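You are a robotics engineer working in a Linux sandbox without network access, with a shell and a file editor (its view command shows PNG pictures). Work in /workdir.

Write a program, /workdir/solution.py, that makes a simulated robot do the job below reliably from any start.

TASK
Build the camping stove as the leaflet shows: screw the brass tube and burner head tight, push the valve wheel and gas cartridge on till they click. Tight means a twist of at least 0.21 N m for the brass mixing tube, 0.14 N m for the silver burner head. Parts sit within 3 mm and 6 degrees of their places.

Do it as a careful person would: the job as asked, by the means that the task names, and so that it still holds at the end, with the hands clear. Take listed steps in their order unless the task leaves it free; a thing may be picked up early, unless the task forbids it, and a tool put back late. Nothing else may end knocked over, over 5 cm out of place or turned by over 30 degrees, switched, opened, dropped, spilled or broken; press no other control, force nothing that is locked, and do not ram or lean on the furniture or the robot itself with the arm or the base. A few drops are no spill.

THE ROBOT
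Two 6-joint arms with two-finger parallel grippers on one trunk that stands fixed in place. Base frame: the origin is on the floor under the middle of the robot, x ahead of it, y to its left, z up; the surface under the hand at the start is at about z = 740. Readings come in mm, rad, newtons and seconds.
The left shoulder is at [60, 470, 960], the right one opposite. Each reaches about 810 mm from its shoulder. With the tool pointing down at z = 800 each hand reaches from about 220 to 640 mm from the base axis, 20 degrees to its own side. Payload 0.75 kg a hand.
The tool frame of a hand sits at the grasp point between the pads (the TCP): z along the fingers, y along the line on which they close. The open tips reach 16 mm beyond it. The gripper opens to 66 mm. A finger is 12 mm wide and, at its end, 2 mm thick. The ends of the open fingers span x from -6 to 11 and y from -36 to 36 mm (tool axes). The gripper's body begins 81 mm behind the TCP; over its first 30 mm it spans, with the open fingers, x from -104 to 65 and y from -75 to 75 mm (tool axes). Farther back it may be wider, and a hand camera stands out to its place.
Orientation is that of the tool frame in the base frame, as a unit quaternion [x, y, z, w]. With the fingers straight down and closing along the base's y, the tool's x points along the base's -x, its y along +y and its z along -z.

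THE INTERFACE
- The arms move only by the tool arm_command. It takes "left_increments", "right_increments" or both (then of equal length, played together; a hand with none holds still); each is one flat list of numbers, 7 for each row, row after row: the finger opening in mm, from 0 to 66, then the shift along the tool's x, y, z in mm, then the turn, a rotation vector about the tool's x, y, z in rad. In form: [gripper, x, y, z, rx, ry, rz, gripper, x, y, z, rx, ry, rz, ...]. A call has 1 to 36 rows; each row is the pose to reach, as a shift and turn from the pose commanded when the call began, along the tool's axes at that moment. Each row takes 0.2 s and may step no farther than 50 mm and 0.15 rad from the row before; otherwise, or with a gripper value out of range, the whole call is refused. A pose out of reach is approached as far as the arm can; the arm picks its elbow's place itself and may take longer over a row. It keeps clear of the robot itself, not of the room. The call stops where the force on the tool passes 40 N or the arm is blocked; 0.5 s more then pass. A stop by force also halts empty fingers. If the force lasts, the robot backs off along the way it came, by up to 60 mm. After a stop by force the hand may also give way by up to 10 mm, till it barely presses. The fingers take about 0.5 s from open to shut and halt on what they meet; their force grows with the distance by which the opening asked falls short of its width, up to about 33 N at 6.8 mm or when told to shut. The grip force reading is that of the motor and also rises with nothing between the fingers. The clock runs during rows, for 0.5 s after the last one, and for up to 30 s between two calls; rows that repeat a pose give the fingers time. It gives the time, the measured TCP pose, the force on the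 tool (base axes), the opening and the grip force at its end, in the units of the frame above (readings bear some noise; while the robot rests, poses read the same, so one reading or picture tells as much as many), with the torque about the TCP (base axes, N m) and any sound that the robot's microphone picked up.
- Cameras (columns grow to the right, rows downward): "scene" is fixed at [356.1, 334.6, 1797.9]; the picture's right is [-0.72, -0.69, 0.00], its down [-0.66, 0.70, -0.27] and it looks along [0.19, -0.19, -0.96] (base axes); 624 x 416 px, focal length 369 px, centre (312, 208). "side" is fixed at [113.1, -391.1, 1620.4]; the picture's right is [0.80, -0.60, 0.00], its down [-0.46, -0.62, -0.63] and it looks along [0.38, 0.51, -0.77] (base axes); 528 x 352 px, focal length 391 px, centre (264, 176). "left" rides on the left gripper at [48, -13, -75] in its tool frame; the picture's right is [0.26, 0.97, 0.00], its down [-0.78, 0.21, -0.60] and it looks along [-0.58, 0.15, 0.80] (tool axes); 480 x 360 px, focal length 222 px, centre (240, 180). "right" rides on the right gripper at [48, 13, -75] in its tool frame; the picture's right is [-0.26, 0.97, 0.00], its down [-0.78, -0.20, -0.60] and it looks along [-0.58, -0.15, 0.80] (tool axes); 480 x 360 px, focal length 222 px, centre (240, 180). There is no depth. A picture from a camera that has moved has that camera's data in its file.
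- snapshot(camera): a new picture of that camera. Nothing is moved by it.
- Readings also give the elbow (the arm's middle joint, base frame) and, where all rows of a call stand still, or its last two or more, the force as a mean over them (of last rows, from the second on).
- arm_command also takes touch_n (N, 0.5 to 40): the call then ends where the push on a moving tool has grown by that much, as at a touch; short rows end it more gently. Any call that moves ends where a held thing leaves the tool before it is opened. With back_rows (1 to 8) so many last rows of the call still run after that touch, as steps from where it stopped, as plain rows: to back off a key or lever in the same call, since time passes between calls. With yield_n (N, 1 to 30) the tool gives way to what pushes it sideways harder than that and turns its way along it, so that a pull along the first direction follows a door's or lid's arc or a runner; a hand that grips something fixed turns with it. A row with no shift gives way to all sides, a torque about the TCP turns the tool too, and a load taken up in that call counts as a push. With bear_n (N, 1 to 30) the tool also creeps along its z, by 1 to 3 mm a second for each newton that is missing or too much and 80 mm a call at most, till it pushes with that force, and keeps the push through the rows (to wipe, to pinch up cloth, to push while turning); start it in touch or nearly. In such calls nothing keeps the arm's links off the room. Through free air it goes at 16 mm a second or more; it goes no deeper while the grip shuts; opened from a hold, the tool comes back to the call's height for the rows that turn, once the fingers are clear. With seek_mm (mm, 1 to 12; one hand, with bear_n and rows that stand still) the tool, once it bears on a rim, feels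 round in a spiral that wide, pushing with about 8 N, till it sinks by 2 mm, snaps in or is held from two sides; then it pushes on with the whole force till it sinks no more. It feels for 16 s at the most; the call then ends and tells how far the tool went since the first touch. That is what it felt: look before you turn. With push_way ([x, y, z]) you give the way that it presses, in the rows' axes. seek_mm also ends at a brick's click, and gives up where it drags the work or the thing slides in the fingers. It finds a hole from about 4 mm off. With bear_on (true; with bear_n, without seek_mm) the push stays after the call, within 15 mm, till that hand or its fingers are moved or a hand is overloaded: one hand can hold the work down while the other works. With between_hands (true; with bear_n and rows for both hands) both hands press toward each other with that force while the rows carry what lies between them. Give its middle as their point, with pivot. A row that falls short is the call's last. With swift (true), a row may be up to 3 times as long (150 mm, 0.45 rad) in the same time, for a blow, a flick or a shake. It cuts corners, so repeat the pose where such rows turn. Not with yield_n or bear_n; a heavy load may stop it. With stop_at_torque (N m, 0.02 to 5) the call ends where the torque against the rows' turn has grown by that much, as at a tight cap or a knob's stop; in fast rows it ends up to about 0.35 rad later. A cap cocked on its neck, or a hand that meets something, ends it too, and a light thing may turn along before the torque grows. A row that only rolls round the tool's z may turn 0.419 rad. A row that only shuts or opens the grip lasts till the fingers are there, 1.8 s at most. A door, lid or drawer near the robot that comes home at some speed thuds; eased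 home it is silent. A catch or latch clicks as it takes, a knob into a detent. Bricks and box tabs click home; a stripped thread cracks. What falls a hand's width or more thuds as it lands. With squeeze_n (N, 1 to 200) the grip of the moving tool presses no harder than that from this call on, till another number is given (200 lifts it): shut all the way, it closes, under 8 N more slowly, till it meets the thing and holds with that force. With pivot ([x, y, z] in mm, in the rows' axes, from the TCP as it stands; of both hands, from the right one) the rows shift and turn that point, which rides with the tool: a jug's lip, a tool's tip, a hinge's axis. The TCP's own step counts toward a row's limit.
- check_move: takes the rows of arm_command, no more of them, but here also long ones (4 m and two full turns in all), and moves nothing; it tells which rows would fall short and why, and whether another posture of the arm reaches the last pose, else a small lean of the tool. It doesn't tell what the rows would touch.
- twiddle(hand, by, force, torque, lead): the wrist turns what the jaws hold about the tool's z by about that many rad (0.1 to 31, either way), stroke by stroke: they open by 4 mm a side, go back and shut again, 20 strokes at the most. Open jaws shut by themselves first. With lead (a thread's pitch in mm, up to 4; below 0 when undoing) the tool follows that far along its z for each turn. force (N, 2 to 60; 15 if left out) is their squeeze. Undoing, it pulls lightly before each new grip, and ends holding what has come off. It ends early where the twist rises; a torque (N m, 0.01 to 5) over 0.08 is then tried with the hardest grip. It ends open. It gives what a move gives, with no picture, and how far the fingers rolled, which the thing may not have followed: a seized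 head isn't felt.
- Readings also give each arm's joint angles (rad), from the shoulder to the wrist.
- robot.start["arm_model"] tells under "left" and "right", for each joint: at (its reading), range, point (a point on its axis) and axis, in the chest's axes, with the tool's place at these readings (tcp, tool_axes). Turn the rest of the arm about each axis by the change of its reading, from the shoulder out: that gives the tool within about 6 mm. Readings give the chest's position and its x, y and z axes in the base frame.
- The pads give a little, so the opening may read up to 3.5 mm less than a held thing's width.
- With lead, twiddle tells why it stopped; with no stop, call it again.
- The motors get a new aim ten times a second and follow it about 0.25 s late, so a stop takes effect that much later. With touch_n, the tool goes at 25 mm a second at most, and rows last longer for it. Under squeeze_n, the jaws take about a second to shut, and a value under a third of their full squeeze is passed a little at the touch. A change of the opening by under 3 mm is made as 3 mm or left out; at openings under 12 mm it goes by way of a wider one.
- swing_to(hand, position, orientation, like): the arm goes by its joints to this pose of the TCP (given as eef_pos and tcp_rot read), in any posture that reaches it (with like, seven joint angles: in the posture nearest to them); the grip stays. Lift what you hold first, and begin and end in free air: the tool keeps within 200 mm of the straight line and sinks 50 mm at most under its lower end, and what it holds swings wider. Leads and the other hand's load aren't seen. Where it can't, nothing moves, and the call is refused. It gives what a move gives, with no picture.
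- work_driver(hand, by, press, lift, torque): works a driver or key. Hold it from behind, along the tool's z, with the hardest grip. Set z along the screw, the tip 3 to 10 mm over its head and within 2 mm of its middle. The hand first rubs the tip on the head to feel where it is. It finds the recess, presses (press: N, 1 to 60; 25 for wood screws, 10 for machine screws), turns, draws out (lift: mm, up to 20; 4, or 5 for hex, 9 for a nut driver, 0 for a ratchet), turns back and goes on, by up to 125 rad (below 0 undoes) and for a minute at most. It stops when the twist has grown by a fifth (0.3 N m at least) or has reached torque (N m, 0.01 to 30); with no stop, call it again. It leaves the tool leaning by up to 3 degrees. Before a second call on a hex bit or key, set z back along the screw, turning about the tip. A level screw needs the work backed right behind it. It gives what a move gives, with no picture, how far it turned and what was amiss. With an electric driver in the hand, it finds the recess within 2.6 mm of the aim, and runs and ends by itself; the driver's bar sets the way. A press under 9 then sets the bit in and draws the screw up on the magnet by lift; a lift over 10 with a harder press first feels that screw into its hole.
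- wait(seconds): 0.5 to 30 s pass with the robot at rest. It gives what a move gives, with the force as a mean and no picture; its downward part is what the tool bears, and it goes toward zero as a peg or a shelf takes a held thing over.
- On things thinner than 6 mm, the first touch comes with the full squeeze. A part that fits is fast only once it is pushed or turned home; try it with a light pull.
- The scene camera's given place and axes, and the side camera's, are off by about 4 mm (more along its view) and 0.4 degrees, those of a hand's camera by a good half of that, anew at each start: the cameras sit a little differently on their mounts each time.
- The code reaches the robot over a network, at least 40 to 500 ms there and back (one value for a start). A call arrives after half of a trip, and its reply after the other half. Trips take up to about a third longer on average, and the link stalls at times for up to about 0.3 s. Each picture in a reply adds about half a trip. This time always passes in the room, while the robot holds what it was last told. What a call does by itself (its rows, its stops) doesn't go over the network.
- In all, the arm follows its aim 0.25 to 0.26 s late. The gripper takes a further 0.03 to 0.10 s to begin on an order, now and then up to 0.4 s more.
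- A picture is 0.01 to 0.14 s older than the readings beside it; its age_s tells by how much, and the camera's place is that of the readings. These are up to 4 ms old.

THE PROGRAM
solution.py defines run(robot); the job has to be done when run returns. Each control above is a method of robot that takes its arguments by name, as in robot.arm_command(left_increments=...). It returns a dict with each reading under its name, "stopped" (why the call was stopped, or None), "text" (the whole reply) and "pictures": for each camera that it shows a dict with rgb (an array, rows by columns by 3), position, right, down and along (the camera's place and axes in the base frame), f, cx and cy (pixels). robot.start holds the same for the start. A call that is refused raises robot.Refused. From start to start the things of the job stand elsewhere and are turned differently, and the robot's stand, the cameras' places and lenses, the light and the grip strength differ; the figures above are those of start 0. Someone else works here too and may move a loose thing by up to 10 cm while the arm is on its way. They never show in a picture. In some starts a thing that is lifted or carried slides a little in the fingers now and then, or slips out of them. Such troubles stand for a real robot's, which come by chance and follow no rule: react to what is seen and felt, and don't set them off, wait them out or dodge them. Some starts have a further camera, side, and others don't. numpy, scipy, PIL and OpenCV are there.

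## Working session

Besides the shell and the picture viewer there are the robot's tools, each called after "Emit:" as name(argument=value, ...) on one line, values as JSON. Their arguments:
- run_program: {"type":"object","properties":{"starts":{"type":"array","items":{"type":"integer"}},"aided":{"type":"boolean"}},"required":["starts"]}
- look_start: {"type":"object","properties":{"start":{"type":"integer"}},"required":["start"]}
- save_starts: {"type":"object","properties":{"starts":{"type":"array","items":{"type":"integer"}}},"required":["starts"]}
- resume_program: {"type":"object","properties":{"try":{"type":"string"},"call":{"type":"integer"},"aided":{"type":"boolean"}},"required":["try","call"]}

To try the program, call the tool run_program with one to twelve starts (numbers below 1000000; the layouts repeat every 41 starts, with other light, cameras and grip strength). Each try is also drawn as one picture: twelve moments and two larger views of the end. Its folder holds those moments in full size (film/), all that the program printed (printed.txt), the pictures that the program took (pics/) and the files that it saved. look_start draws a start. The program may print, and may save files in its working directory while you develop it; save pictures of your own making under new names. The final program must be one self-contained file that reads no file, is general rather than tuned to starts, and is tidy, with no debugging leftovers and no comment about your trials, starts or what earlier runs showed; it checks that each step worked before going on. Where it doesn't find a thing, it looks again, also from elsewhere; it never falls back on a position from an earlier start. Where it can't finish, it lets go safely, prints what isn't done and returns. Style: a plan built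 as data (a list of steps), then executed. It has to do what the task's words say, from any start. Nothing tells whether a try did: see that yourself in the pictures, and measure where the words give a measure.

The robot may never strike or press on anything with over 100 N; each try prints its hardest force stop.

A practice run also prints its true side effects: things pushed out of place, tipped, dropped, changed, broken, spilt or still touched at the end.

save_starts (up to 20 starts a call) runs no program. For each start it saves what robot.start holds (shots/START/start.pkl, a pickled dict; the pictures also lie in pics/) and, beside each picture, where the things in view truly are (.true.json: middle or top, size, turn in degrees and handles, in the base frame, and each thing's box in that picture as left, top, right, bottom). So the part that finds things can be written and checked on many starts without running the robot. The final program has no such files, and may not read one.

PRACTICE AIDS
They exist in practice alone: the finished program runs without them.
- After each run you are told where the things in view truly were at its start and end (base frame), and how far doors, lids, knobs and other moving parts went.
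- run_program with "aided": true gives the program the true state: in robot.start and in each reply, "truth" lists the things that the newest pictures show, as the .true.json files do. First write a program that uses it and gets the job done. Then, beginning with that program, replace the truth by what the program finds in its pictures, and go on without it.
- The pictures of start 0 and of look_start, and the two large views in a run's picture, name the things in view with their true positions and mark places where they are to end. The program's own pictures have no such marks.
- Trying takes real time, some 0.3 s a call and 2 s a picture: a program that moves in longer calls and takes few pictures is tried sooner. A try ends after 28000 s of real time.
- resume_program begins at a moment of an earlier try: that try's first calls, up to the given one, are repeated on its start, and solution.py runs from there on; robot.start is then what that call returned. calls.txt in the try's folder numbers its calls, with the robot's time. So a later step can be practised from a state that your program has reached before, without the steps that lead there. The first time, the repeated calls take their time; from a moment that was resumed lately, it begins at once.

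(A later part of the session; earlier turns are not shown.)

```bash
cd /workdir && ls && cat src/a_geom.py src/b_vis.py src/c_kin.py
```

```text
ba.py
ba_body.py
ba_dish.py
ba_finger.py
ba_plate.py
dev.py
mont.py
ortho.py
pics
runs
shots
solution.py
src
start0
summ.py
t.py
t2.py
v
import cv2
import numpy as np
from scipy.spatial import ConvexHull
from scipy.spatial.transform import Rotation

# ---------------------------------------------------------------- poses (4 x 4, mm and rad)
EX, EY, EZ = np.eye(3)
DEG = np.pi / 180


def unit(v):
    return np.asarray(v, float) / np.linalg.norm(v)


def rot(v):
    """Rotation matrix of a rotation vector."""
    return cv2.Rodrigues(np.asarray(v, float))[0]


def rotvec(R):
    return Rotation.from_matrix(R[:3, :3]).as_rotvec()


def pose(p=(0, 0, 0), R=None):
    T = np.eye(4)
    T[:3, 3] = p
    if R is not None:
        T[:3, :3] = R
    return T


def shift(x=0.0, y=0.0, z=0.0):
    return pose((x, y, z))


def turn(axis, angle):
    return pose(R=rot(np.asarray(axis) * angle))


def nudge(x):
    """Pose of a shift x[:3] and a rotation vector x[3:6]."""
    return pose(x[:3], rot(x[3:6]))


def gap(A, B):
    """Shift and rotation vector that lead from A to B, in the axes of A."""
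    D = inv(A) @ B
    return np.r_[D[:3, 3], rotvec(D)]


def inv(T):
    return pose(-T[:3, :3].T @ T[:3, 3], T[:3, :3].T)


def put(T, points):
    return np.asarray(points, float) @ T[:3, :3].T + T[:3, 3]


def wrap(a, period=2 * np.pi):
    return (a + period / 2) % period - period / 2


def ring(radius, n, z=0.0, phase=0.0):
    a = phase + np.arange(n) * 2 * np.pi / n
    return np.c_[radius * np.cos(a), radius * np.sin(a), np.full(n, z)]


def oblong(x, y, z):
    """Corners of a level rectangle with half sides x and y."""
    return np.array([[x, y, z], [-x, y, z], [-x, -y, z], [x, -y, z]], float)


# ---------------------------------------------------------------- shapes
class Shape:
    """A rigid thing: points along its edges, its round sides, and convex blocks that hide."""

    def __init__(self, step=2.5):
        self.step = step
        self.edges = np.zeros((0, 2, 3))
        self.cones = []
        self.blocks = []

    def _points(self, points, tangents):
        self.edges = np.concatenate([self.edges, np.stack([points, tangents], 1)])
        return self

    def line(self, a, b):
        a, b = np.asarray(a, float), np.asarray(b, float)
        n = max(1, int(np.linalg.norm(b - a) / self.step + 0.137))
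        t = (np.arange(n)[:, None] + 0.75) / (n + 0.5)
        return self._points(a + t * (b - a), np.tile(unit(b - a), (n, 1)))

    def loop(self, corners):
        for a, b in zip(corners, np.roll(corners, -1, 0)):
            self.line(a, b)
        return self

    def circle(self, radius, z):
        n = max(10, int(2 * np.pi * radius / self.step + 0.137))
        return self._points(ring(radius, n, z), ring(1, n, 0, np.pi / 2))

    def block(self, *corners):
        corners = np.vstack(corners)
        planes = np.unique(ConvexHull(corners).equations.round(4), axis=0)
        self.blocks.append((planes, corners))
        return self

    def prism(self, top, foot, foot_edges=True):
        self.loop(top).block(top, foot)
        for a, b in zip(top, foot):
            self.line(a, b)
        return self.loop(foot) if foot_edges else self

    def box(self, x, y, z, foot_edges=True):
        """A box between the given pairs of bounds."""
        flat = np.array([[x[1], y[1]], [x[0], y[1]], [x[0], y[0]], [x[1], y[0]]], float)
        return self.prism(np.c_[flat, [z[1]] * 4], np.c_[flat, [z[0]] * 4], foot_edges)

    def rounded_box(self, x, y, z, r):
        """A box with rounded edges, which show only where they are its outline."""
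        low, high = np.array([x, y, z], float).T + [[r], [-r]]
        inner = np.array([[a, b, c] for a in (low[0], high[0]) for b in (low[1], high[1]) for c in (low[2], high[2])])
        for i, j in [(i, i + k) for k in (1, 2, 4) for i in range(8) if not i & k]:
            self.cones.append((inner[i], r, inner[j], r))
        return self.block(*[inner + r * np.sign(inner - inner.mean(0)) * d for d in np.eye(3)])

    def cone(self, r0, z0, r1, z1, rims=(True, True), solid=True):
        """A round piece about z, with its two rims as edges."""
        self.cones.append((np.array([0, 0, z0], float), r0, np.array([0, 0, z1], float), r1))
        for r, z, shown in ((r0, z0, rims[0]), (r1, z1, rims[1])):
            if shown:
                self.circle(r, z)
        n = 16 if max(r0, r1) < 25 else 32
        return self.block(ring(r0, n, z0), ring(r1, n, z1)) if solid else self

    def add(self, other, T=np.eye(4), edges=True):
        R = T[:3, :3]
        if edges:
            self._points(put(T, other.edges[:, 0]), other.edges[:, 1] @ R.T)
            self.cones += [(put(T, a), ra, put(T, b), rb) for a, ra, b, rb in other.cones]
        for planes, corners in other.blocks:
            n = planes[:, :3] @ R.T
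            self.blocks.append((np.c_[n, planes[:, 3] - n @ T[:3, 3]], put(T, corners)))
        return self

    def outline(self, eye):
        """Edge points and tangents, with the outlines of the round sides as seen from eye."""
        extra = Shape(self.step)
        for a, ra, b, rb in self.cones:
            height = np.linalg.norm(b - a)
            axis = (b - a) / height
            along = (eye - a) @ axis
            out = eye - a - along * axis
            c = (ra + (rb - ra) * along / height) / max(np.linalg.norm(out), 1e-6)
            if abs(c) < 0.98:
                for sign in (1, -1):
                    d = c * unit(out) + sign * np.sqrt(1 - c * c) * np.cross(axis, unit(out))
                    extra.line(a + ra * d, b + rb * d)
        both = np.concatenate([self.edges, extra.edges])
        return both[:, 0], both[:, 1]

    def hides(self, eye, points, grow=-0.15):
        """Which of the points lie behind or in a block, grown by so many mm, as seen from eye."""
        hidden = np.zeros(len(points), bool)
        rays = points - eye
        lengths = np.linalg.norm(rays, axis=1)
        for planes, corners in self.blocks:
            middle = corners.mean(0)
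            radius = np.linalg.norm(corners - middle, axis=1).max() + 2 * abs(grow)
            along = rays @ (middle - eye) / lengths
            near = np.flatnonzero(~hidden & ((middle - eye) @ (middle - eye) - along ** 2 < radius ** 2))
            if not len(near):
                continue
            start = planes[:, :3] @ eye + planes[:, 3] - grow
            slope = rays[near] @ planes[:, :3].T
            slope[np.abs(slope) < 1e-9] = 1e-9
            t = -start / slope
            enter = np.where(slope < 0, t, 0).max(1).clip(0)
            hidden[near] = enter < np.where(slope > 0, t, 1).min(1).clip(None, 1)
        return hidden


# ---------------------------------------------------------------- pictures
class Picture:
    """A camera picture with the means to find edges in it. Camera axes: right, down, along."""

    def __init__(self, shot):
        self.rgb = np.asarray(shot["rgb"])[..., :3]
        self.f = float(shot["f"])
        self.centre = np.array([shot["cx"] - 0.5, shot["cy"] - 0.5])
        axes = np.array([shot["right"], shot["down"], shot["along"]], float).T
        self.given = pose(shot["position"], Rotation.from_matrix(axes).as_matrix())
        self.size = np.array(self.rgb.shape[1::-1])
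        self.smooth = cv2.GaussianBlur(self.rgb.astype(np.float32), (0, 0), 0.6)
        grey = self.rgb.mean(2).astype(np.float32)
        self.grain = float(np.median(np.abs(cv2.Laplacian(grey, cv2.CV_32F)))) / 3
        self._maps = {}

    def project(self, points):
        return self.centre + self.f * points[..., :2] / np.maximum(points[..., 2:], 1.0)

    def ray(self, pixel):
        return np.r_[(np.asarray(pixel) - self.centre) / self.f, 1.0]

    def sample(self, pixels, image=None):
        pixels = pixels.astype(np.float32)
        image = self.smooth if image is None else image
        return cv2.remap(image, pixels[..., 0], pixels[..., 1], cv2.INTER_LINEAR,
                         borderMode=cv2.BORDER_REPLICATE)

    def faint(self, brightness):
        """The change per pixel that is half way to a clear edge."""
        return 1.0 + 0.7 * self.grain + 0.035 * brightness

    def edge_maps(self, blur):
        """Edge evidence for 8 directions of the edge's normal, spread over blur pixels."""
        if blur not in self._maps:
            gx, gy = (cv2.Sobel(self.smooth, cv2.CV_32F, dx, 1 - dx) / 8 for dx in (1, 0))
            xx, xy, yy = (gx * gx).mean(2), (gx * gy).mean(2), (gy * gy).mean(2)
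            angle = 0.5 * np.arctan2(2 * xy, xx - yy)
            power = xx + yy
            power /= power + (1.5 * self.faint(self.smooth.mean(2))) ** 2
            maps = []
            for k in range(8):
                m = (power * np.cos(angle - k * np.pi / 8) ** 8).astype(np.float32)
                m = cv2.GaussianBlur(m, (0, 0), blur) - cv2.GaussianBlur(m, (0, 0), 3 * blur + 3)
                maps.append(m)
            self._maps[blur] = np.array(maps)
        return self._maps[blur]

    def edges_across(self, pixels, normals, reach):
        """Offsets and strengths (0 to 1) of the edges along each normal; strength 0 where none."""
        offsets = np.arange(-reach - 1, reach + 1.01, 0.5)
        tangents = normals[:, ::-1] * [1, -1]
        base = pixels[:, None] + offsets[:, None] * normals[:, None]
        profile = sum(self.sample(base + t * tangents[:, None]) for t in (-1.6, -0.8, 0, 0.8, 1.6)) / 5
        change = np.sqrt(((profile[:, 2:] - profile[:, :-2]) ** 2).mean(2))
        a, b, c = change[:, :-2], change[:, 1:-1], change[:, 2:]
        peak = (b > a) & (b >= c)
        where = offsets[2:-2] + 0.25 * (c - a) / np.maximum(2 * b - a - c, 1e-6) * peak
        strength = b ** 2 / (b ** 2 + self.faint(profile[:, 2:-2].mean(2)) ** 2)
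        nearby = cv2.dilate(b, np.ones((1, 11), np.uint8))
        return where, strength * peak * (b / np.maximum(nearby, 1e-6))


class Fit:
    """Fits shapes to the edges in pictures.

    pairs lists (picture, shape, screens); screens(T) gives further (shape, pose in the camera,
    margin) that may hide the shape. place(x) gives each shape's pose in its camera. The numbers x
    are expected near zero, with the covariance (or standard deviations) prior.
    """

    def __init__(self, pairs, place, prior):
        self.pairs, self.place = pairs, place
        prior = np.asarray(prior, float)
        self.prior = np.diag(prior ** 2) if prior.ndim == 1 else prior
        self.stiffness = np.linalg.inv(self.prior)
        self.x = np.zeros(len(self.prior))
        self.cov = self.prior
        self.support = self.count = np.zeros(len(pairs))

    def visible(self):
        """For each pair the edge points in view, with their tangents."""
        seen = []
        for (picture, shape, screens), T in zip(self.pairs, self.place(self.x)):
            eye = inv(T)[:3, 3]
            points, tangents = shape.outline(eye)
            local = put(T, points)
            pixels = picture.project(local)
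            keep = (local[:, 2] > 25) & (pixels > 4).all(1) & (pixels < picture.size - 5).all(1)
            keep &= np.abs((tangents @ T[:3, :3].T * local).sum(1)) < 0.97 * np.linalg.norm(local, axis=1)
            keep[keep] = ~shape.hides(eye, points[keep])
            for other, S, margin in screens(T):
                back = inv(S)
                keep[keep] = ~other.hides(back[:3, 3], put(back, local[keep]), margin)
            # Far edges are thinned to about one point in three pixels.
            density = np.minimum(1, shape.step * picture.f / local[keep, 2] / 3)
            keep[keep] = np.diff(np.floor(np.r_[0, np.cumsum(density)])) > 0
            seen.append((points[keep], tangents[keep]))
        return seen

    def linear(self, seen):
        """For each pair the pixels, their normals, and how the pixels move with x."""
        steps = 1e-3 * np.sqrt(np.diag(self.prior))
        moved = [self.place(self.x + d) for d in np.diag(steps)]
        out = []
        for k, ((points, tangents), T) in enumerate(zip(seen, self.place(self.x))):
            picture = self.pairs[k][0]
            pixels = picture.project(put(T, points))
            along = picture.project(put(T, points + 0.01 * tangents)) - pixels
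            normals = along[:, ::-1] * [1, -1] / np.maximum(np.linalg.norm(along, axis=1)[:, None], 1e-9)
            slopes = [(picture.project(put(m[k], points)) - pixels) / s for m, s in zip(moved, steps)]
            out.append((pixels, normals, np.stack(slopes, -1)))
        return out

    def search(self, blurs=(6, 3, 1.5), tries=400):
        """Random search over the prior for the place with the most edge evidence."""
        rng = np.random.default_rng(1)
        spread = self.prior
        for blur in blurs:
            terms = []
            for (picture, _, _), (pixels, normals, slopes) in zip(self.pairs, self.linear(self.visible())):
                pick = rng.permutation(len(pixels))[:250]
                bins = np.round(np.arctan2(normals[pick, 1], normals[pick, 0]) * 8 / np.pi).astype(int) % 8
                terms.append((picture, pixels[pick], bins, slopes[pick]))
            origin = self.x
            for _ in range(4):
                trial = rng.multivariate_normal(self.x, spread, tries)
                trial[0] = self.x
                score = -0.02 * np.einsum("ni,ij,nj->n", trial, self.stiffness, trial)
                for picture, pixels, bins, slopes in terms:
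                    at = np.rint(pixels[..., None] + slopes @ (trial - origin).T).astype(int)
                    u, v = at[:, 0].clip(0, picture.size[0] - 1), at[:, 1].clip(0, picture.size[1] - 1)
                    score += picture.edge_maps(blur)[bins[:, None], v, u].sum(0) * blur / 2
                best = trial[np.argsort(-score)[:tries // 16]]
                self.x = best[0]
                away = best - self.x
                spread = 0.8 * away.T @ away / len(best) + 0.2 * spread
            spread = spread + 0.01 * self.prior
        return self

    def refine(self, widths=(3, 2, 1.4, 1, 0.7, 0.7)):
        """Robust least squares on the nearest edges, in ever narrower bands."""
        for n, width in enumerate(widths):
            if n % 2 == 0:
                seen = self.visible()
            terms = []
            for (picture, _, _), (pixels, normals, slopes) in zip(self.pairs, self.linear(seen)):
                found = picture.edges_across(pixels, normals, np.ceil(2.5 * width + 1)) if len(pixels) \
                    else (np.zeros((0, 1)),) * 2
                terms.append((*found, np.einsum("ni,nij->nj", normals, slopes)))
            step = np.zeros_like(self.x)
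            for _ in range(4):
                H, g, support = self.stiffness.copy(), -self.stiffness @ self.x, []
                for where, strength, J in terms:
                    like = strength * np.exp(-0.5 * ((where - (J @ step)[:, None]) / width) ** 2)
                    like = like ** 2
                    total = like.sum(1) + 1e-9
                    share = total / (total + 0.1)
                    weight = share * 0.3 / width ** 2
                    H += J.T @ (weight[:, None] * J)
                    g += J.T @ (weight * (like * where).sum(1) / total)
                    support.append(share.mean() if len(share) else 0.0)
                step = np.linalg.solve(H, g)
            self.x = self.x + step
        self.cov = np.linalg.inv(H)
        self.support, self.count = np.array(support), np.array([len(t[0]) for t in terms])
        return self


# ---------------------------------------------------------------- kinematics
class Chain:
    """One arm: waist, shoulder, elbow, forearm roll, wrist bend, wrist roll."""

    USED = [0, 1, 3, 4, 5, 6]
    CRANK = 0.196  # the upper arm leans forward by this at a reading of zero

    def __init__(self, start, side):
        model = start["arm_model"][side]
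        points = np.array(model["point"])
        self.shoulder = np.array(start["chest position"]).round() + points[1]
        self.upper = np.linalg.norm(points[3] - points[1])
        self.fore = np.linalg.norm(points[5] - points[3])
        self.hand = np.linalg.norm(model["tcp"] - points[5])
        mirror = np.sign(model["axis"][0][2])
        self.signs = np.array([mirror, 1, 1, mirror, 1, mirror])
        self.low, self.high = np.array(model["range"])[self.USED].T

    def frames(self, q):
        """The frames of the six joints (each turned by its joint) and of the tool."""
        a = q * self.signs
        steps = [(self.shoulder, EZ), ((0, 0, 0), EY),
                 (self.upper * np.array([np.sin(self.CRANK), 0, np.cos(self.CRANK)]), EY),
                 ((0, 0, self.fore), EZ), ((0, 0, 0), EY), ((0, 0, 0), EZ)]
        T, out = np.eye(4), []
        for (offset, axis), angle in zip(steps, a):
            T = T @ pose(offset, rot(axis * angle))
            out.append(T)
        return out + [T @ shift(z=self.hand)]

    def tool(self, q):
        return self.frames(q)[-1]

    def jacobian(self, q):
        """Shift of the TCP and turn of the tool (base axes) for each joint."""
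        frames = self.frames(q)
        axes = np.array([F[:3, k] * s for F, k, s in zip(frames, (2, 1, 1, 2, 1, 2), self.signs)])
        levers = frames[-1][:3, 3] - np.array([F[:3, 3] for F in frames[:6]])
        return np.vstack([np.cross(axes, levers).T, axes.T])

    def stretch(self, T):
        """Distance from the shoulder to the wrist."""
        return np.linalg.norm(T[:3, 3] - self.hand * T[:3, 2] - self.shoulder)

    def solve(self, T, near=None):
        """Joint angles for a tool pose, elbow up; a pose too far away gives a straight arm."""
        w = T[:3, 3] - self.hand * T[:3, 2] - self.shoulder
        d = np.linalg.norm(w)
        bend = np.arccos(np.clip((d * d - self.upper ** 2 - self.fore ** 2) / (2 * self.upper * self.fore), -1, 1))
        lean = np.arccos(w[2] / d) - np.arctan2(self.fore * np.sin(bend), self.upper + self.fore * np.cos(bend))
        waist = np.arctan2(w[1], w[0])
        M = (rot(EZ * waist) @ rot(EY * (lean + bend))).T @ T[:3, :3]
        wrist = [np.arctan2(M[1, 2], M[0, 2]), np.arccos(np.clip(M[2, 2], -1, 1)), np.arctan2(M[2, 1], -M[2, 0])]
        q = np.r_[waist, lean - self.CRANK, bend + self.CRANK, wrist] * self.signs
        if near is not None:
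            if abs(wrap(q[3] - near[3])) > np.pi / 2:
                q[3:] = q[3] + np.pi, -q[4], q[5] + np.pi
            q = near + wrap(q - near)
        return q
```

```bash
cd /workdir && cat src/x_exp.py && cat src/e3.py && cat dev.py
```

```text
import pickle
DOWN=np.diag([-1.,1.,-1.])
LOG=[]
class Arm0:
    def __init__(s,robot,side):
        s.r=robot; s.side=side; s.last=robot.start; s.C=Chain(robot.start,side)
        s.cmd=s.read(); s.qc=s.C.solve(s.cmd,s.qr()); s.g=66.
        s.mount=inv(s.cmd)@Picture(robot.start['pictures'][side]).given
    def qr(s): return np.array(s.last[s.side+'_joint angles'])[s.C.USED]
    def read(s): return pose(s.last[s.side+'_eef_pos'],Rotation.from_quat(s.last[s.side+'_tcp_rot']).as_matrix())
    def rows(s,qs,g=None,tag='',**kw):
        g=s.g if g is None else g
        Ts=[s.C.tool(q) for q in qs]
        rows=[float(v) for T in Ts for v in (g,*gap(s.cmd,T))]
        s.last=s.r.arm_command(**{s.side+'_increments':rows},**kw)
        s.cmd,s.qc,s.g=Ts[-1],np.array(qs[-1]),g
        LOG.append(('move',tag,s.side,s.qc.copy(),{k:v for k,v in s.last.items() if k!='pictures'}))
        odd=[l for l in s.last['text'].split('\n') if not l.startswith(('left_','right_','chest','time')) and 'joints allow' not in l]
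        if odd: print(tag,odd)
    def goq(s,q,g=None,hold=1,tag='',**kw):
        if (q<s.C.low).any() or (q>s.C.high).any(): print('limit',tag,q.round(2)); return False
        d=q-s.qc; T=s.C.tool(q)
        n=int(max(1,np.ceil(np.abs(d).sum()/0.13*0.75),np.ceil(np.linalg.norm(T[:3,3]-s.cmd[:3,3])/35)))
        while True:
            qs=[s.qc+d*i/n for i in range(n+1)]; Ts=[s.C.tool(x) for x in qs]
            gs=np.array([gap(a,b) for a,b in zip(Ts,Ts[1:])])
            if np.linalg.norm(gs[:,:3],axis=1).max()<45 and np.linalg.norm(gs[:,3:],axis=1).max()<.125: break
            n+=1
        qs=qs[1:]+[q]*hold
        while qs:
            s.rows(qs[:16],g,tag,**kw); qs=qs[16:]
        return True
    def go(s,T,g=None,**kw):
        if s.C.stretch(T)>600: print('far',kw.get('tag'),s.C.stretch(T)); return False
        return s.goq(s.C.solve(T),g,**kw)
    def snap(s,tag,cam=None):
        o=s.r.snapshot(camera=cam or s.side); LOG.append(('pic',tag,cam or s.side,s.qc.copy(),{**s.last,**o})); return o
    def view(s,tag,P,yaw,tilt,dist,px=(240,100),zmin=800):
        R=rot(EZ*yaw)@rot(EY*tilt)@DOWN
        c=s.mount@np.r_[unit([(px[0]-240)/222,(px[1]-180)/222,1])*dist,1]
        T=pose(np.array(P)-R@c[:3],R)
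        if T[2,3]<zmin: T[2,3]=zmin
        if s.go(T,tag=tag): s.snap(tag)
def things(robot):
    T={}
    for t in robot.start['truth']: T.setdefault(t['name'].split()[-1],[]).append(np.array(t['centre']))
    return T
def save(robot): pickle.dump((robot.start,LOG),open('log.pkl','wb'))
def run(robot):
    T=things(robot)
    L,R=Arm0(robot,'left'),Arm0(robot,'right')
    b=T['body'][0]+[0,33.5,0]
    R.go(pose([350,-350,1000],DOWN))
    for g in (66,40,20,3,0,66):
        R.goq(R.qc,g,hold=4); R.snap('finger')
    L.go(pose(b+[-20,20,120],DOWN))
    for g in (40,20,3,0,66):
        L.goq(L.qc,g,hold=4); L.snap('finger')
    q0=L.qc.copy()
    for j in range(6):
        for k in [1,2,3,4,5,6,5,4,3,2,1,0,-1,-2,-3,-4,-3,-2,-1,0]:
            q=q0.copy(); q[j]+=k*0.006
            L.goq(q,hold=0,tag=f'j{j}')
    for yaw,tilt in ((0,0),(-.8,-.3),(-1.6,-.2),(-2.4,0),(-3.2,0),(-1.6,.3),(0,.3),(.8,-.3),(1.6,-.2),(2.2,0),(0,-.5),(-.6,-.7)):
        L.view('body',b+[0,-20,0],yaw,tilt,190,zmin=840)
    for yaw,tilt in ((0,-.2),(-.8,-.5),(-1.6,-.2),(1.6,0)):
        L.view('stem',b+[0,-90,15],yaw,tilt,130,zmin=840)
    L.go(pose(b+[-20,100,150],DOWN))
    for yaw,tilt in ((0,0),(.8,-.3),(1.6,-.5),(1.6,0),(-.6,-.3),(-1.2,-.3),(-1.6,0)):
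        L.view('petal',T['petal'][3],yaw,tilt,190,zmin=850)
    for yaw,tilt in ((-1.6,-.4),(-1,-.2),(0,0),(1,-.3),(1.6,-.5),(2,0)):
        L.view('arm',T['arm'][1],yaw,tilt,180,zmin=855)
    L.go(pose([330,450,1000],DOWN))
    d=T['dish'][0]
    R.go(pose(d+[0,0,200],DOWN))
    for yaw,tilt in ((0,0),(.7,-.3),(1.4,.3),(2.2,0),(2.9,-.2),(-.8,-.3),(-1.6,0),(-2.3,.2),(0,-.5),(0.5,.5)):
        R.view('dish',d,yaw,tilt,125,px=(240,90),zmin=805)
    R.go(pose(d+[0,0,200],DOWN))
    c=T['cartridge'][0]
    for yaw,tilt in ((0,-.3),(.8,-.3),(1.4,-.5),(-.6,-.4)):
        R.view('cart',c,yaw,tilt,240,zmin=860)
    R.go(pose([350,-350,1000],DOWN))
    save(robot)
"""offline helpers"""
import json, pickle, glob, sys
for f in ('a_geom','b_vis','c_kin'): exec(open(f'/workdir/src/{f}.py').read())
def loadpic(path):
    j=json.load(open(path.replace('.png','.json'))); j['rgb']=cv2.imread(path)[...,::-1].copy()
    for k in('position','right','down','along'): j[k]=np.array(j[k])
    p=Picture(j); p.path=path; p.side='left' if 'left' in path.split('/')[-1] else 'right'; return p
def draw(pic,sets,s=3,crop=None,flip=True,gamma=0.7,grid=False):
    """sets: list of (pixels,colour)"""
    if crop=='auto':
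        a=np.vstack([p for p,_ in sets]); lo=np.maximum(a.min(0)-15,0).astype(int); hi=np.minimum(a.max(0)+15,pic.size).astype(int); crop=(*lo,*hi)
    x0,y0,x1,y1=crop or (0,0,*pic.size)
    im=(255*(pic.rgb[y0:y1,x0:x1]/255.)**gamma).astype(np.uint8)
    if s>20: s=s/max(x1-x0,y1-y0)
    im=cv2.resize(im,None,fx=s,fy=s,interpolation=cv2.INTER_CUBIC)
    for px,c in sets:
        for u,v in px: cv2.circle(im,(int(((u-x0+.5)*s-.5)*16),int(((v-y0+.5)*s-.5)*16)),16,c,-1,cv2.LINE_AA,4)
    if flip: im=im[::-1,::-1].copy()
    if grid:
        for u in range((x0//20+1)*20,x1,20):
            X=int((u-x0+.5)*s); X=im.shape[1]-X if flip else X
            cv2.line(im,(X,0),(X,8),(255,0,255),1); cv2.putText(im,str(u),(X-12,20),0,.4,(255,0,255))
        for v in range((y0//20+1)*20,y1,20):
            Y=int((v-y0+.5)*s); Y=im.shape[0]-Y if flip else Y
            cv2.line(im,(0,Y),(8,Y),(255,0,255),1); cv2.putText(im,str(v),(10,Y+4),0,.4,(255,0,255))
    return im
def tile(ims,cols=3,out='/workdir/v/a.png'):
    h=max(i.shape[0] for i in ims); w=max(i.shape[1] for i in ims)
    W=np.zeros((h*((len(ims)+cols-1)//cols),w*min(cols,len(ims)),3),np.uint8)
    for k,i in enumerate(ims): W[k//cols*h:k//cols*h+i.shape[0],k%cols*w:k%cols*w+i.shape[1]]=i
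    cv2.imwrite(out,W[...,::-1])
COL=[(255,0,255),(0,255,0),(255,255,0),(0,255,255),(255,0,0)]
def fitpix(fit):
    return [l[0] for l in fit.linear(fit.visible())]
def readpose(r,side): return pose(r[side+'_eef_pos'],Rotation.from_quat(r[side+'_tcp_rot']).as_matrix())
def logpics(run,tags=None):
    st,L=pickle.load(open(f'/workdir/runs/{run}/log.pkl','rb')); out=[]
    for kind,tag,side,qc,r in L:
        if kind=='pic' and (tags is None or tag in tags):
            p=Picture(r['pictures'][side]); p.tag,p.side,p.r,p.qc,p.st,p.run=tag,side,r,qc,st,run
            if side in('left','right'): p.gap=r[side+'_finger_gap']; p.tool=readpose(r,side)
            out.append(p)
    return out
def truthof(r):
    T={}
    for t in r['truth']: T.setdefault(t['name'].split()[-1],[]).append(t)
    return T
np.set_printoptions(precision=2,suppress=True,linewidth=170)
```

```bash
cd /workdir && cat ba.py ba_body.py ba_dish.py ba_plate.py | head -260; cat mont.py | head -30; ls start0/pics; ls runs; ls runs/004_start15/pics | head -80 | tr '\n' ' '
```

```text
exec(open('/workdir/dev.py').read())
MOUNT={s:pose((47.63,-12.67*k,-74.57),Rotation.from_matrix(np.array([[.2563*k,-.776,-.5764],[.9666,.2057*k,.1529*k],[0,-.5963,.8027]])).as_matrix()) for s,k in(('left',1),('right',-1))}
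def ba(build,P,free,views,widths=(3,2,1.5,1,1,.7,.7,.7),psd=3.,verbose=True):
    """views: dicts with pic,key(shape variant),T(cam<-shape),grp(pose group or None),sd(6),screens"""
    P=dict(P); P0=dict(P); grps=sorted({v['grp'] for v in views},key=str); gi={g:i for i,g in enumerate(grps)}
    n=len(free); N=n+6*len(grps); tot=np.zeros((len(grps),6))
    for width in widths:
        keys={v['key'] for v in views}
        S={k:build(P,k) for k in keys}; SP={k:[build({**P,f:P[f]+1e-4},k) for f in free] for k in keys}
        terms=[]
        for v in views:
            pic,T=v['pic'],v['T']; sh=S[v['key']]; eye=inv(T)[:3,3]
            pts,tan=sh.outline(eye); loc=put(T,pts); px=pic.project(loc)
            keep=(loc[:,2]>15)&(px>4).all(1)&(px<pic.size-5).all(1)
            if not v.get('nohide'): keep[keep]=~sh.hides(eye,pts[keep])
            for o,Sx,m in v.get('screens',[]):
                b=inv(Sx); keep[keep]=~o.hides(b[:3,3],put(b,loc[keep]),m)
            px=px[keep]; al=pic.project(put(T,pts[keep]+.01*tan[keep]))-px; nr=al[:,::-1]*[1,-1]/np.linalg.norm(al,axis=1)[:,None]
            v['px']=px
            if len(px)<3: continue
            J=np.zeros((len(px),N))
            for i,s2 in enumerate(SP[v['key']]):
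                p2=s2.outline(eye)[0]
                if len(p2)==len(pts): J[:,i]=((pic.project(put(T,p2[keep]))-px)*nr).sum(1)/1e-4
            g=n+6*gi[v['grp']]
            for i in range(6):
                d=np.zeros(6); d[i]=1e-5
                J[:,g+i]=((pic.project(put(T@nudge(d),pts[keep]))-px)*nr).sum(1)/1e-5
            wh,stg=pic.edges_across(px,nr,np.ceil(2.5*width+1))
            terms.append((wh,stg,J,v,np.minimum(1,sh.step*pic.f/loc[keep,2]/3)))
        sd=np.r_[[psd]*n,np.concatenate([next(v['sd'] for v in views if v['grp']==g) for g in grps])]
        x0=np.r_[[P[f]-P0[f] for f in free],tot.ravel()]
        step=np.zeros(N)
        for _ in range(5):
            H=np.diag(1/sd**2); g=-x0/sd**2
            for wh,stg,J,v,dens in terms:
                like=(stg*np.exp(-.5*((wh-(J@step)[:,None])/width)**2))**2; t=like.sum(1)+1e-9; sh_=t/(t+.1); w=sh_*.3/width**2*dens
                m=(like*wh).sum(1)/t
                H+=J.T@(w[:,None]*J); g=g+J.T@(w*m); v['sup']=sh_.mean(); v['share']=sh_; v['rms']=np.sqrt((sh_*(m-J@step)**2).sum()/sh_.sum())
            step=np.linalg.solve(H,g)
        for i,f in enumerate(free): P[f]+=step[i]
        ds=step[n:].reshape(-1,6); tot+=ds
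        for v in views: v['T']=v['T']@nudge(ds[gi[v['grp']]])
    e=np.sqrt(np.diag(np.linalg.inv(H)))
    if verbose:
        print(', '.join(f'{f}={P[f]:.2f}'+(f'(+-{e[i]:.1f})' if e[i]>.15 else '') for i,f in enumerate(free)))
        print('sup',np.array([v.get('sup',0) for v in views])[:40],'rms',np.mean([v.get('rms',0) for v in views]).round(2))
    return P,tot
def showv(views,cols=3,s=600,crop='auto',out='/workdir/v/a.png',gamma=.7,flip=True):
    tile([draw(v['pic'],[(v['px'][v['share']>.5],(0,255,0)),(v['px'][v['share']<=.5],(255,0,255))],s,crop,gamma=gamma,flip=flip) for v in views],cols,out)
exec(open('/workdir/ba.py').read())
def fingers(g):
    S=Shape()
    for k in(1,-1):
        m=np.array([1,k,1]); o=np.array([0,k*g/2,0])
        tip=[(-2.5,0,17.5),(9,0,17.5),(-2.5,2.5,17.5),(9,2.5,17.5)]
        S.block(np.array(tip+[(-26,5,-60),(26,4,-42),(-24,24,-60),(24,20,-42),(26,24,-70),(-24,5,-80)])*m+o)
        S.block(np.array([(x,y,z) for x in(-24,30) for y in(4,24) for z in(-46,-85)])*m+o)
    return S
def scr(p): return [(fingers(p.gap),inv(MOUNT[p.side]),2.5)]
def body(P,k=None):
    S=Shape(2.5); b=P['b']
    S.rounded_box((-b,b),(-b,b),(0,P['h']),P['br'])
    o,i,nh=P['no'],P['ni'],P['nh']
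    S.loop(oblong(o,o,nh)).loop(oblong(o,o,0)).loop(oblong(i,i,nh))
    for a in range(4):
        S.add(Shape().block(np.array([(x,y,z) for x in(-o,o) for y in(i,o) for z in(0,nh)])),turn(EZ,a*np.pi/2))
    for a,c in zip(oblong(o,o,0),oblong(o,o,nh)): S.line(a,c)
    S.prism(ring(P['tr'],3,P['th'],np.pi/2),ring(P['tr'],3,P['h'],np.pi/2))
    S.add(Shape(1.5).cone(P['sr'],P['th'],P['sr'],P['sh']))
    S.rounded_box((-P['kx'],P['kx']),(P['vy1']-3,-b+3),(P['kz0'],P['kz1']),1.2)
    S.rounded_box((-P['vx'],P['vx']),(P['vy0'],P['vy1']),(P['vz0'],P['vz1']),1.2)
    S.add(Shape(1.5).cone(P['mr'],P['vz1'],P['mr'],P['mh']),shift(y=P['my']))
    S.add(Shape(2.5).cone(P['rr'],-P['vy0'],P['rr'],-P['ry']).circle(P['ri'],-P['ry']),shift(z=P['rz'])@turn(EX,np.pi/2))
    S.add(Shape(8).loop(oblong(165,440,0)+[0,-60,0]))
    return S
PB=dict(b=54,br=2.5,h=33,no=65,ni=55,nh=12,tr=20,th=40,sr=3.5,sh=55,kx=13,kz0=18,kz1=32,vx=16,vy0=-107,vy1=-68,vz0=16,vz1=48,mr=3,mh=60,my=-92,rr=21,ry=-121,rz=32.5,ri=16)
def origin(p):
    b=truthof(p.st)['board'][0]['centre']; return shift(b[0],b[1]+60,755)
def locate(p,S,T0,sd=(8,8,8,.07,.07,.07),blurs=(10,6,3,1.5),tries=1200):
    """T0: guess of cam<-shape; searched about the wrist"""
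    Wr=inv(MOUNT[p.side])@shift(z=-100)
    s=scr(p)
    f=Fit([(p,S,lambda T:s)],lambda x:[Wr@nudge(x)@inv(Wr)@T0],sd).search(blurs,tries).refine()
    return f.place(f.x)[0],f
if __name__=='__main__':
  P=PB
  pics=logpics('005_start37',['body','stem'])+logpics('005_start18',['body','stem'])
  for it in range(3):
    views=[];S=body(P)
    for p in pics:
        T,f=locate(p,S,inv(p.given)@origin(p))
        views.append(dict(pic=p,key=0,T=T,grp=len(views),sd=[9,9,9,.1,.1,.1],screens=scr(p)))
    P,_=ba(body,P,[k for k in P if k not in('b','ri')],views,widths=(4,3,2,1.5,1,1,.7)[it:])
  print({k:round(float(v),2) for k,v in P.items()})
  showv([views[i] for i in(0,7,10,11,13,14)],3,1.3,None)
exec(open('/workdir/ba_body.py').read().split("\nif __name__")[0])
PB={'b': 54.0, 'br': 3.85, 'h': 38.44, 'no': 66.73, 'ni': 56.53, 'nh': 12.45, 'tr': 19.26, 'th': 49.18, 'sr': 3.67, 'sh': 62.74, 'kx': 13.71, 'kz0': 17.51, 'kz1': 37.13, 'vx': 16.83, 'vy0': -107.73, 'vy1': -67.42, 'vz0': 15.6, 'vz1': 52.4, 'mr': 2.91, 'mh': 62.5, 'my': -94.08, 'rr': 22.22, 'ry': -120.88, 'rz': 33.32, 'ri': 16.0}
def dish(P,k=None):
    # +x is a corner of the triangle
    S=Shape(2.0); t=P['t']
    S.cone(P['R'],0,P['R'],t,solid=True)
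    S.cone(P['hr'],t,P['hr'],P['hh'],solid=True)
    S.loop(ring(P['tr'],3,P['hh']))
    def sock(x,y,mx,my,tilt,r,z):
        s=Shape(2.0); T=shift(r,0,z)@turn(EY,tilt)
        top=put(T,oblong(x,y,0)); ax=T[:3,2]; foot=top-np.outer((top[:,2]-t)/ax[2],ax)
        return s.prism(top,foot).loop(put(T,oblong(mx,my,0)))
    a=sock(P['ax'],P['ay'],P['amx'],P['amy'],0,P['ar'],P['az'])
    p=sock(P['px'],P['py'],P['pmx'],P['pmy'],P['pt']*DEG,P['pr'],P['pz'])
    for i in range(3): S.add(a,turn(EZ,i*120*DEG))
    for i in range(6): S.add(p,turn(EZ,(30+i*60)*DEG))
    return S
PD=dict(R=64,t=4,hr=26,hh=10,tr=22,ax=11.5,ay=4.5,amx=9,amy=2.5,ar=37,az=14,px=4,py=12.5,pmx=2,pmy=10,pt=18,pr=54,pz=14.5)
if __name__=='__main__':
  P=PD
  pics=logpics('005_start37',['dish'])+logpics('005_start18',['dish'])
  for it in range(2):
    views=[];S=dish(P)
    for p in pics:
        d=truthof(p.r)['dish'][0]
        T,f=locate(p,S,inv(p.given)@shift(*d['centre'][:2],755)@turn(EZ,(d['yaw']+180)*DEG))
        views.append(dict(pic=p,key=0,T=T,grp=len(views),sd=[9,9,9,.1,.1,.1],screens=scr(p)))
    P,_=ba(dish,P,[k for k in P if k not in('R',)],views,widths=(3,2,2,1.5,1,1,.7,.7)[it:])
  print({k:round(float(v),2) for k,v in P.items()})
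  showv([views[i] for i in(0,1,2,8,13,19)],3,620,gamma=.5)
exec(open('/workdir/ba_dish.py').read().split("\nif __name__")[0])
PD.update({'R': 64.0, 't': 3.53, 'hr': 27.07, 'hh': 12.01, 'tr': 22.71, 'ax': 11.9, 'ay': 4.88, 'amx': 9.9, 'amy': 2.87, 'ar': 39.6, 'az': 14.56, 'px': 4.38, 'py': 12.45, 'pmx': 2.33, 'pmy': 10.54, 'pt': 17.04, 'pr': 53.45, 'pz': 13.88})
def plate(out,t,pieces):
    S=Shape(2.5); out=np.array(out,float)
    a,b=[np.c_[out[:,0],np.full(len(out),k*t),out[:,1]] for k in(1,-1)]
    S.loop(a).loop(b)
    for p in pieces: S.block(a[p],b[p])
    return S
def petal(P):
    h=[(9,0),(9,P['z1']),(P['x1'],P['z1']),(P['x2'],P['z2']),(P['x3'],P['z3']),(P['x4'],P['z4'])]
    o=h+[(-x,z) for x,z in h[::-1]]
    return plate(o,1,[[0,1,10,11],list(range(2,10))])
def potarm(P):
    w=P['w']; o=[(-w,0),(w,0),(w,P['b1']),(P['a2'],P['b2']),(P['a2'],P['b3']),(P['a3'],P['b3']),(P['a3'],P['b4']),(-w,P['b4'])]
    return plate(o,1.5,[[0,1,2,7],[2,3,4,5,6]])
def racks(P,k=None):
    S=Shape(2.5)
    pe,ar=petal(P),potarm(P)
    hp=Shape().box((-P['hx'],P['hx']),(-P['hy'],P['hy']),(0,P['hz'])); ha=Shape().box((-P['gx'],P['gx']),(-P['gy'],P['gy']),(0,P['gz']))
    for i in range(6):
        T=shift(P['px'],P['py']+40*i,0); S.add(hp,T).add(pe,T@shift(y=P['pdy'])@turn(EX,P['pl']*DEG))
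    for i in range(3):
        T=shift(P['qx'],P['qy']+50*i,0); S.add(ha,T).add(ar,T@shift(y=P['qdy'])@turn(EX,P['ql']*DEG))
    return S.add(body(PB))
PR=dict(z1=10.5,x1=18,x2=29,z2=38,x3=23,z3=52,x4=12,z4=58,w=8,b1=56,a2=35,b2=62,b3=68,a3=-12,b4=57,hx=12.45,hy=4.4,hz=10,gx=11.9,gy=4.9,gz=10,px=50,py=125,pl=2,pdy=0.3,qx=-96,qy=190,ql=2,qdy=.3)
if __name__=='__main__':
  P=PR
  pics=logpics('005_start37',['petal','arm'])+logpics('005_start18',['petal','arm'])
  for it in range(2):
    views=[];S=racks(P)
    for p in pics:
        T,f=locate(p,S,inv(p.given)@origin(p))
        views.append(dict(pic=p,key=0,T=T,grp=len(views),sd=[9,9,9,.1,.1,.1],screens=scr(p)))
    P,_=ba(racks,P,list(P),views,widths=(3,2,2,1.5,1,1,.7,.7)[it:])
  print({k:round(float(v),2) for k,v in P.items()})
  pickle.dump(views,open('v/views.pkl','wb'))
  out=[]
  for vi,y,x0,x1 in((2,124,15,85),(15,124,15,85),(11,189,-125,-50),(24,189,-125,-50)):
    v=views[vi]; zs,xs=np.meshgrid(np.arange(75,-5,-.125),np.arange(x0,x1,.125),indexing='ij')
    X=np.stack([xs,y-1+1.3-zs*.035,zs],-1); im=v['pic'].sample(v['pic'].project(put(v['T'],X)),v['pic'].rgb).copy()
    c=P['px'] if x0>0 else P['qx']
    for x,_,z in (petal(P) if x0>0 else potarm(P)).edges[:,0]: cv2.circle(im,(int((x+c-x0)*8),int((75-z)*8)),1,(255,0,255),-1)
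    out.append(im)
  tile(out,2,'v/b.png')
  showv([views[i] for i in(0,2,5,7,9,11)],3,1.3,None)
import sys
from PIL import Image, ImageDraw
def mont(files,out,cols=3,scale=1.0,rot=0,crop=None):
    ims=[]
    for f in files:
        im=Image.open(f).convert('RGB')
        if crop: im=im.crop(crop)
        if rot: im=im.rotate(rot,expand=True)
        im=im.resize((int(im.width*scale),int(im.height*scale)),Image.LANCZOS)
        ImageDraw.Draw(im).text((3,3),f.split('/')[-1],fill=(255,0,255))
        ims.append(im)
    w=max(i.width for i in ims);h=max(i.height for i in ims)
    W=Image.new('RGB',(w*min(cols,len(ims)),h*((len(ims)+cols-1)//cols)))
    for i,im in enumerate(ims): W.paste(im,((i%cols)*w,(i//cols)*h))
    W.save(out)
if __name__=='__main__':
    import argparse
    a=argparse.ArgumentParser();a.add_argument('f',nargs='+');a.add_argument('-o',default='v/a.png');a.add_argument('-c',type=int,default=3);a.add_argument('-s',type=float,default=1);a.add_argument('-r',type=int,default=0);a.add_argument('--crop',type=int,nargs=4)
    a=a.parse_args();mont(a.f,a.o,a.c,a.s,a.r,a.crop)
000_left.json
000_left.png
000_right.json
000_right.png
000_scene.json
000_scene.png
000_side.json
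000_side.png
003_start15
004_start15
005_start18
005_start37
000_left.json 000_left.png 000_right.json 000_right.png 000_scene.json 000_scene.png 000_side.json 000_side.png 003_right.json 003_right.png 006_right.json 006_right.png 008_right.json 008_right.png 011_right.json 011_right.png 014_right.json 014_right.png 016_right.json 016_right.png 020_right.json 020_right.png 022_right.json 022_right.png 026_right.json 026_right.png 028_right.json 028_right.png 032_right.json 032_right.png 034_right.json 034_right.png 039_left.json 039_left.png 042_left.json 042_left.png 044_left.json 044_left.png 047_left.json 047_left.png 050_left.json 050_left.png 052_left.json 052_left.png 055_left.json 055_left.png 059_left.json 059_left.png 063_left.json 063_left.png 066_left.json 066_left.png 070_left.json 070_left.png 072_left.json 072_left.png 076_left.json 076_left.png 080_left.json 080_left.png 082_left.json 082_left.png 
```

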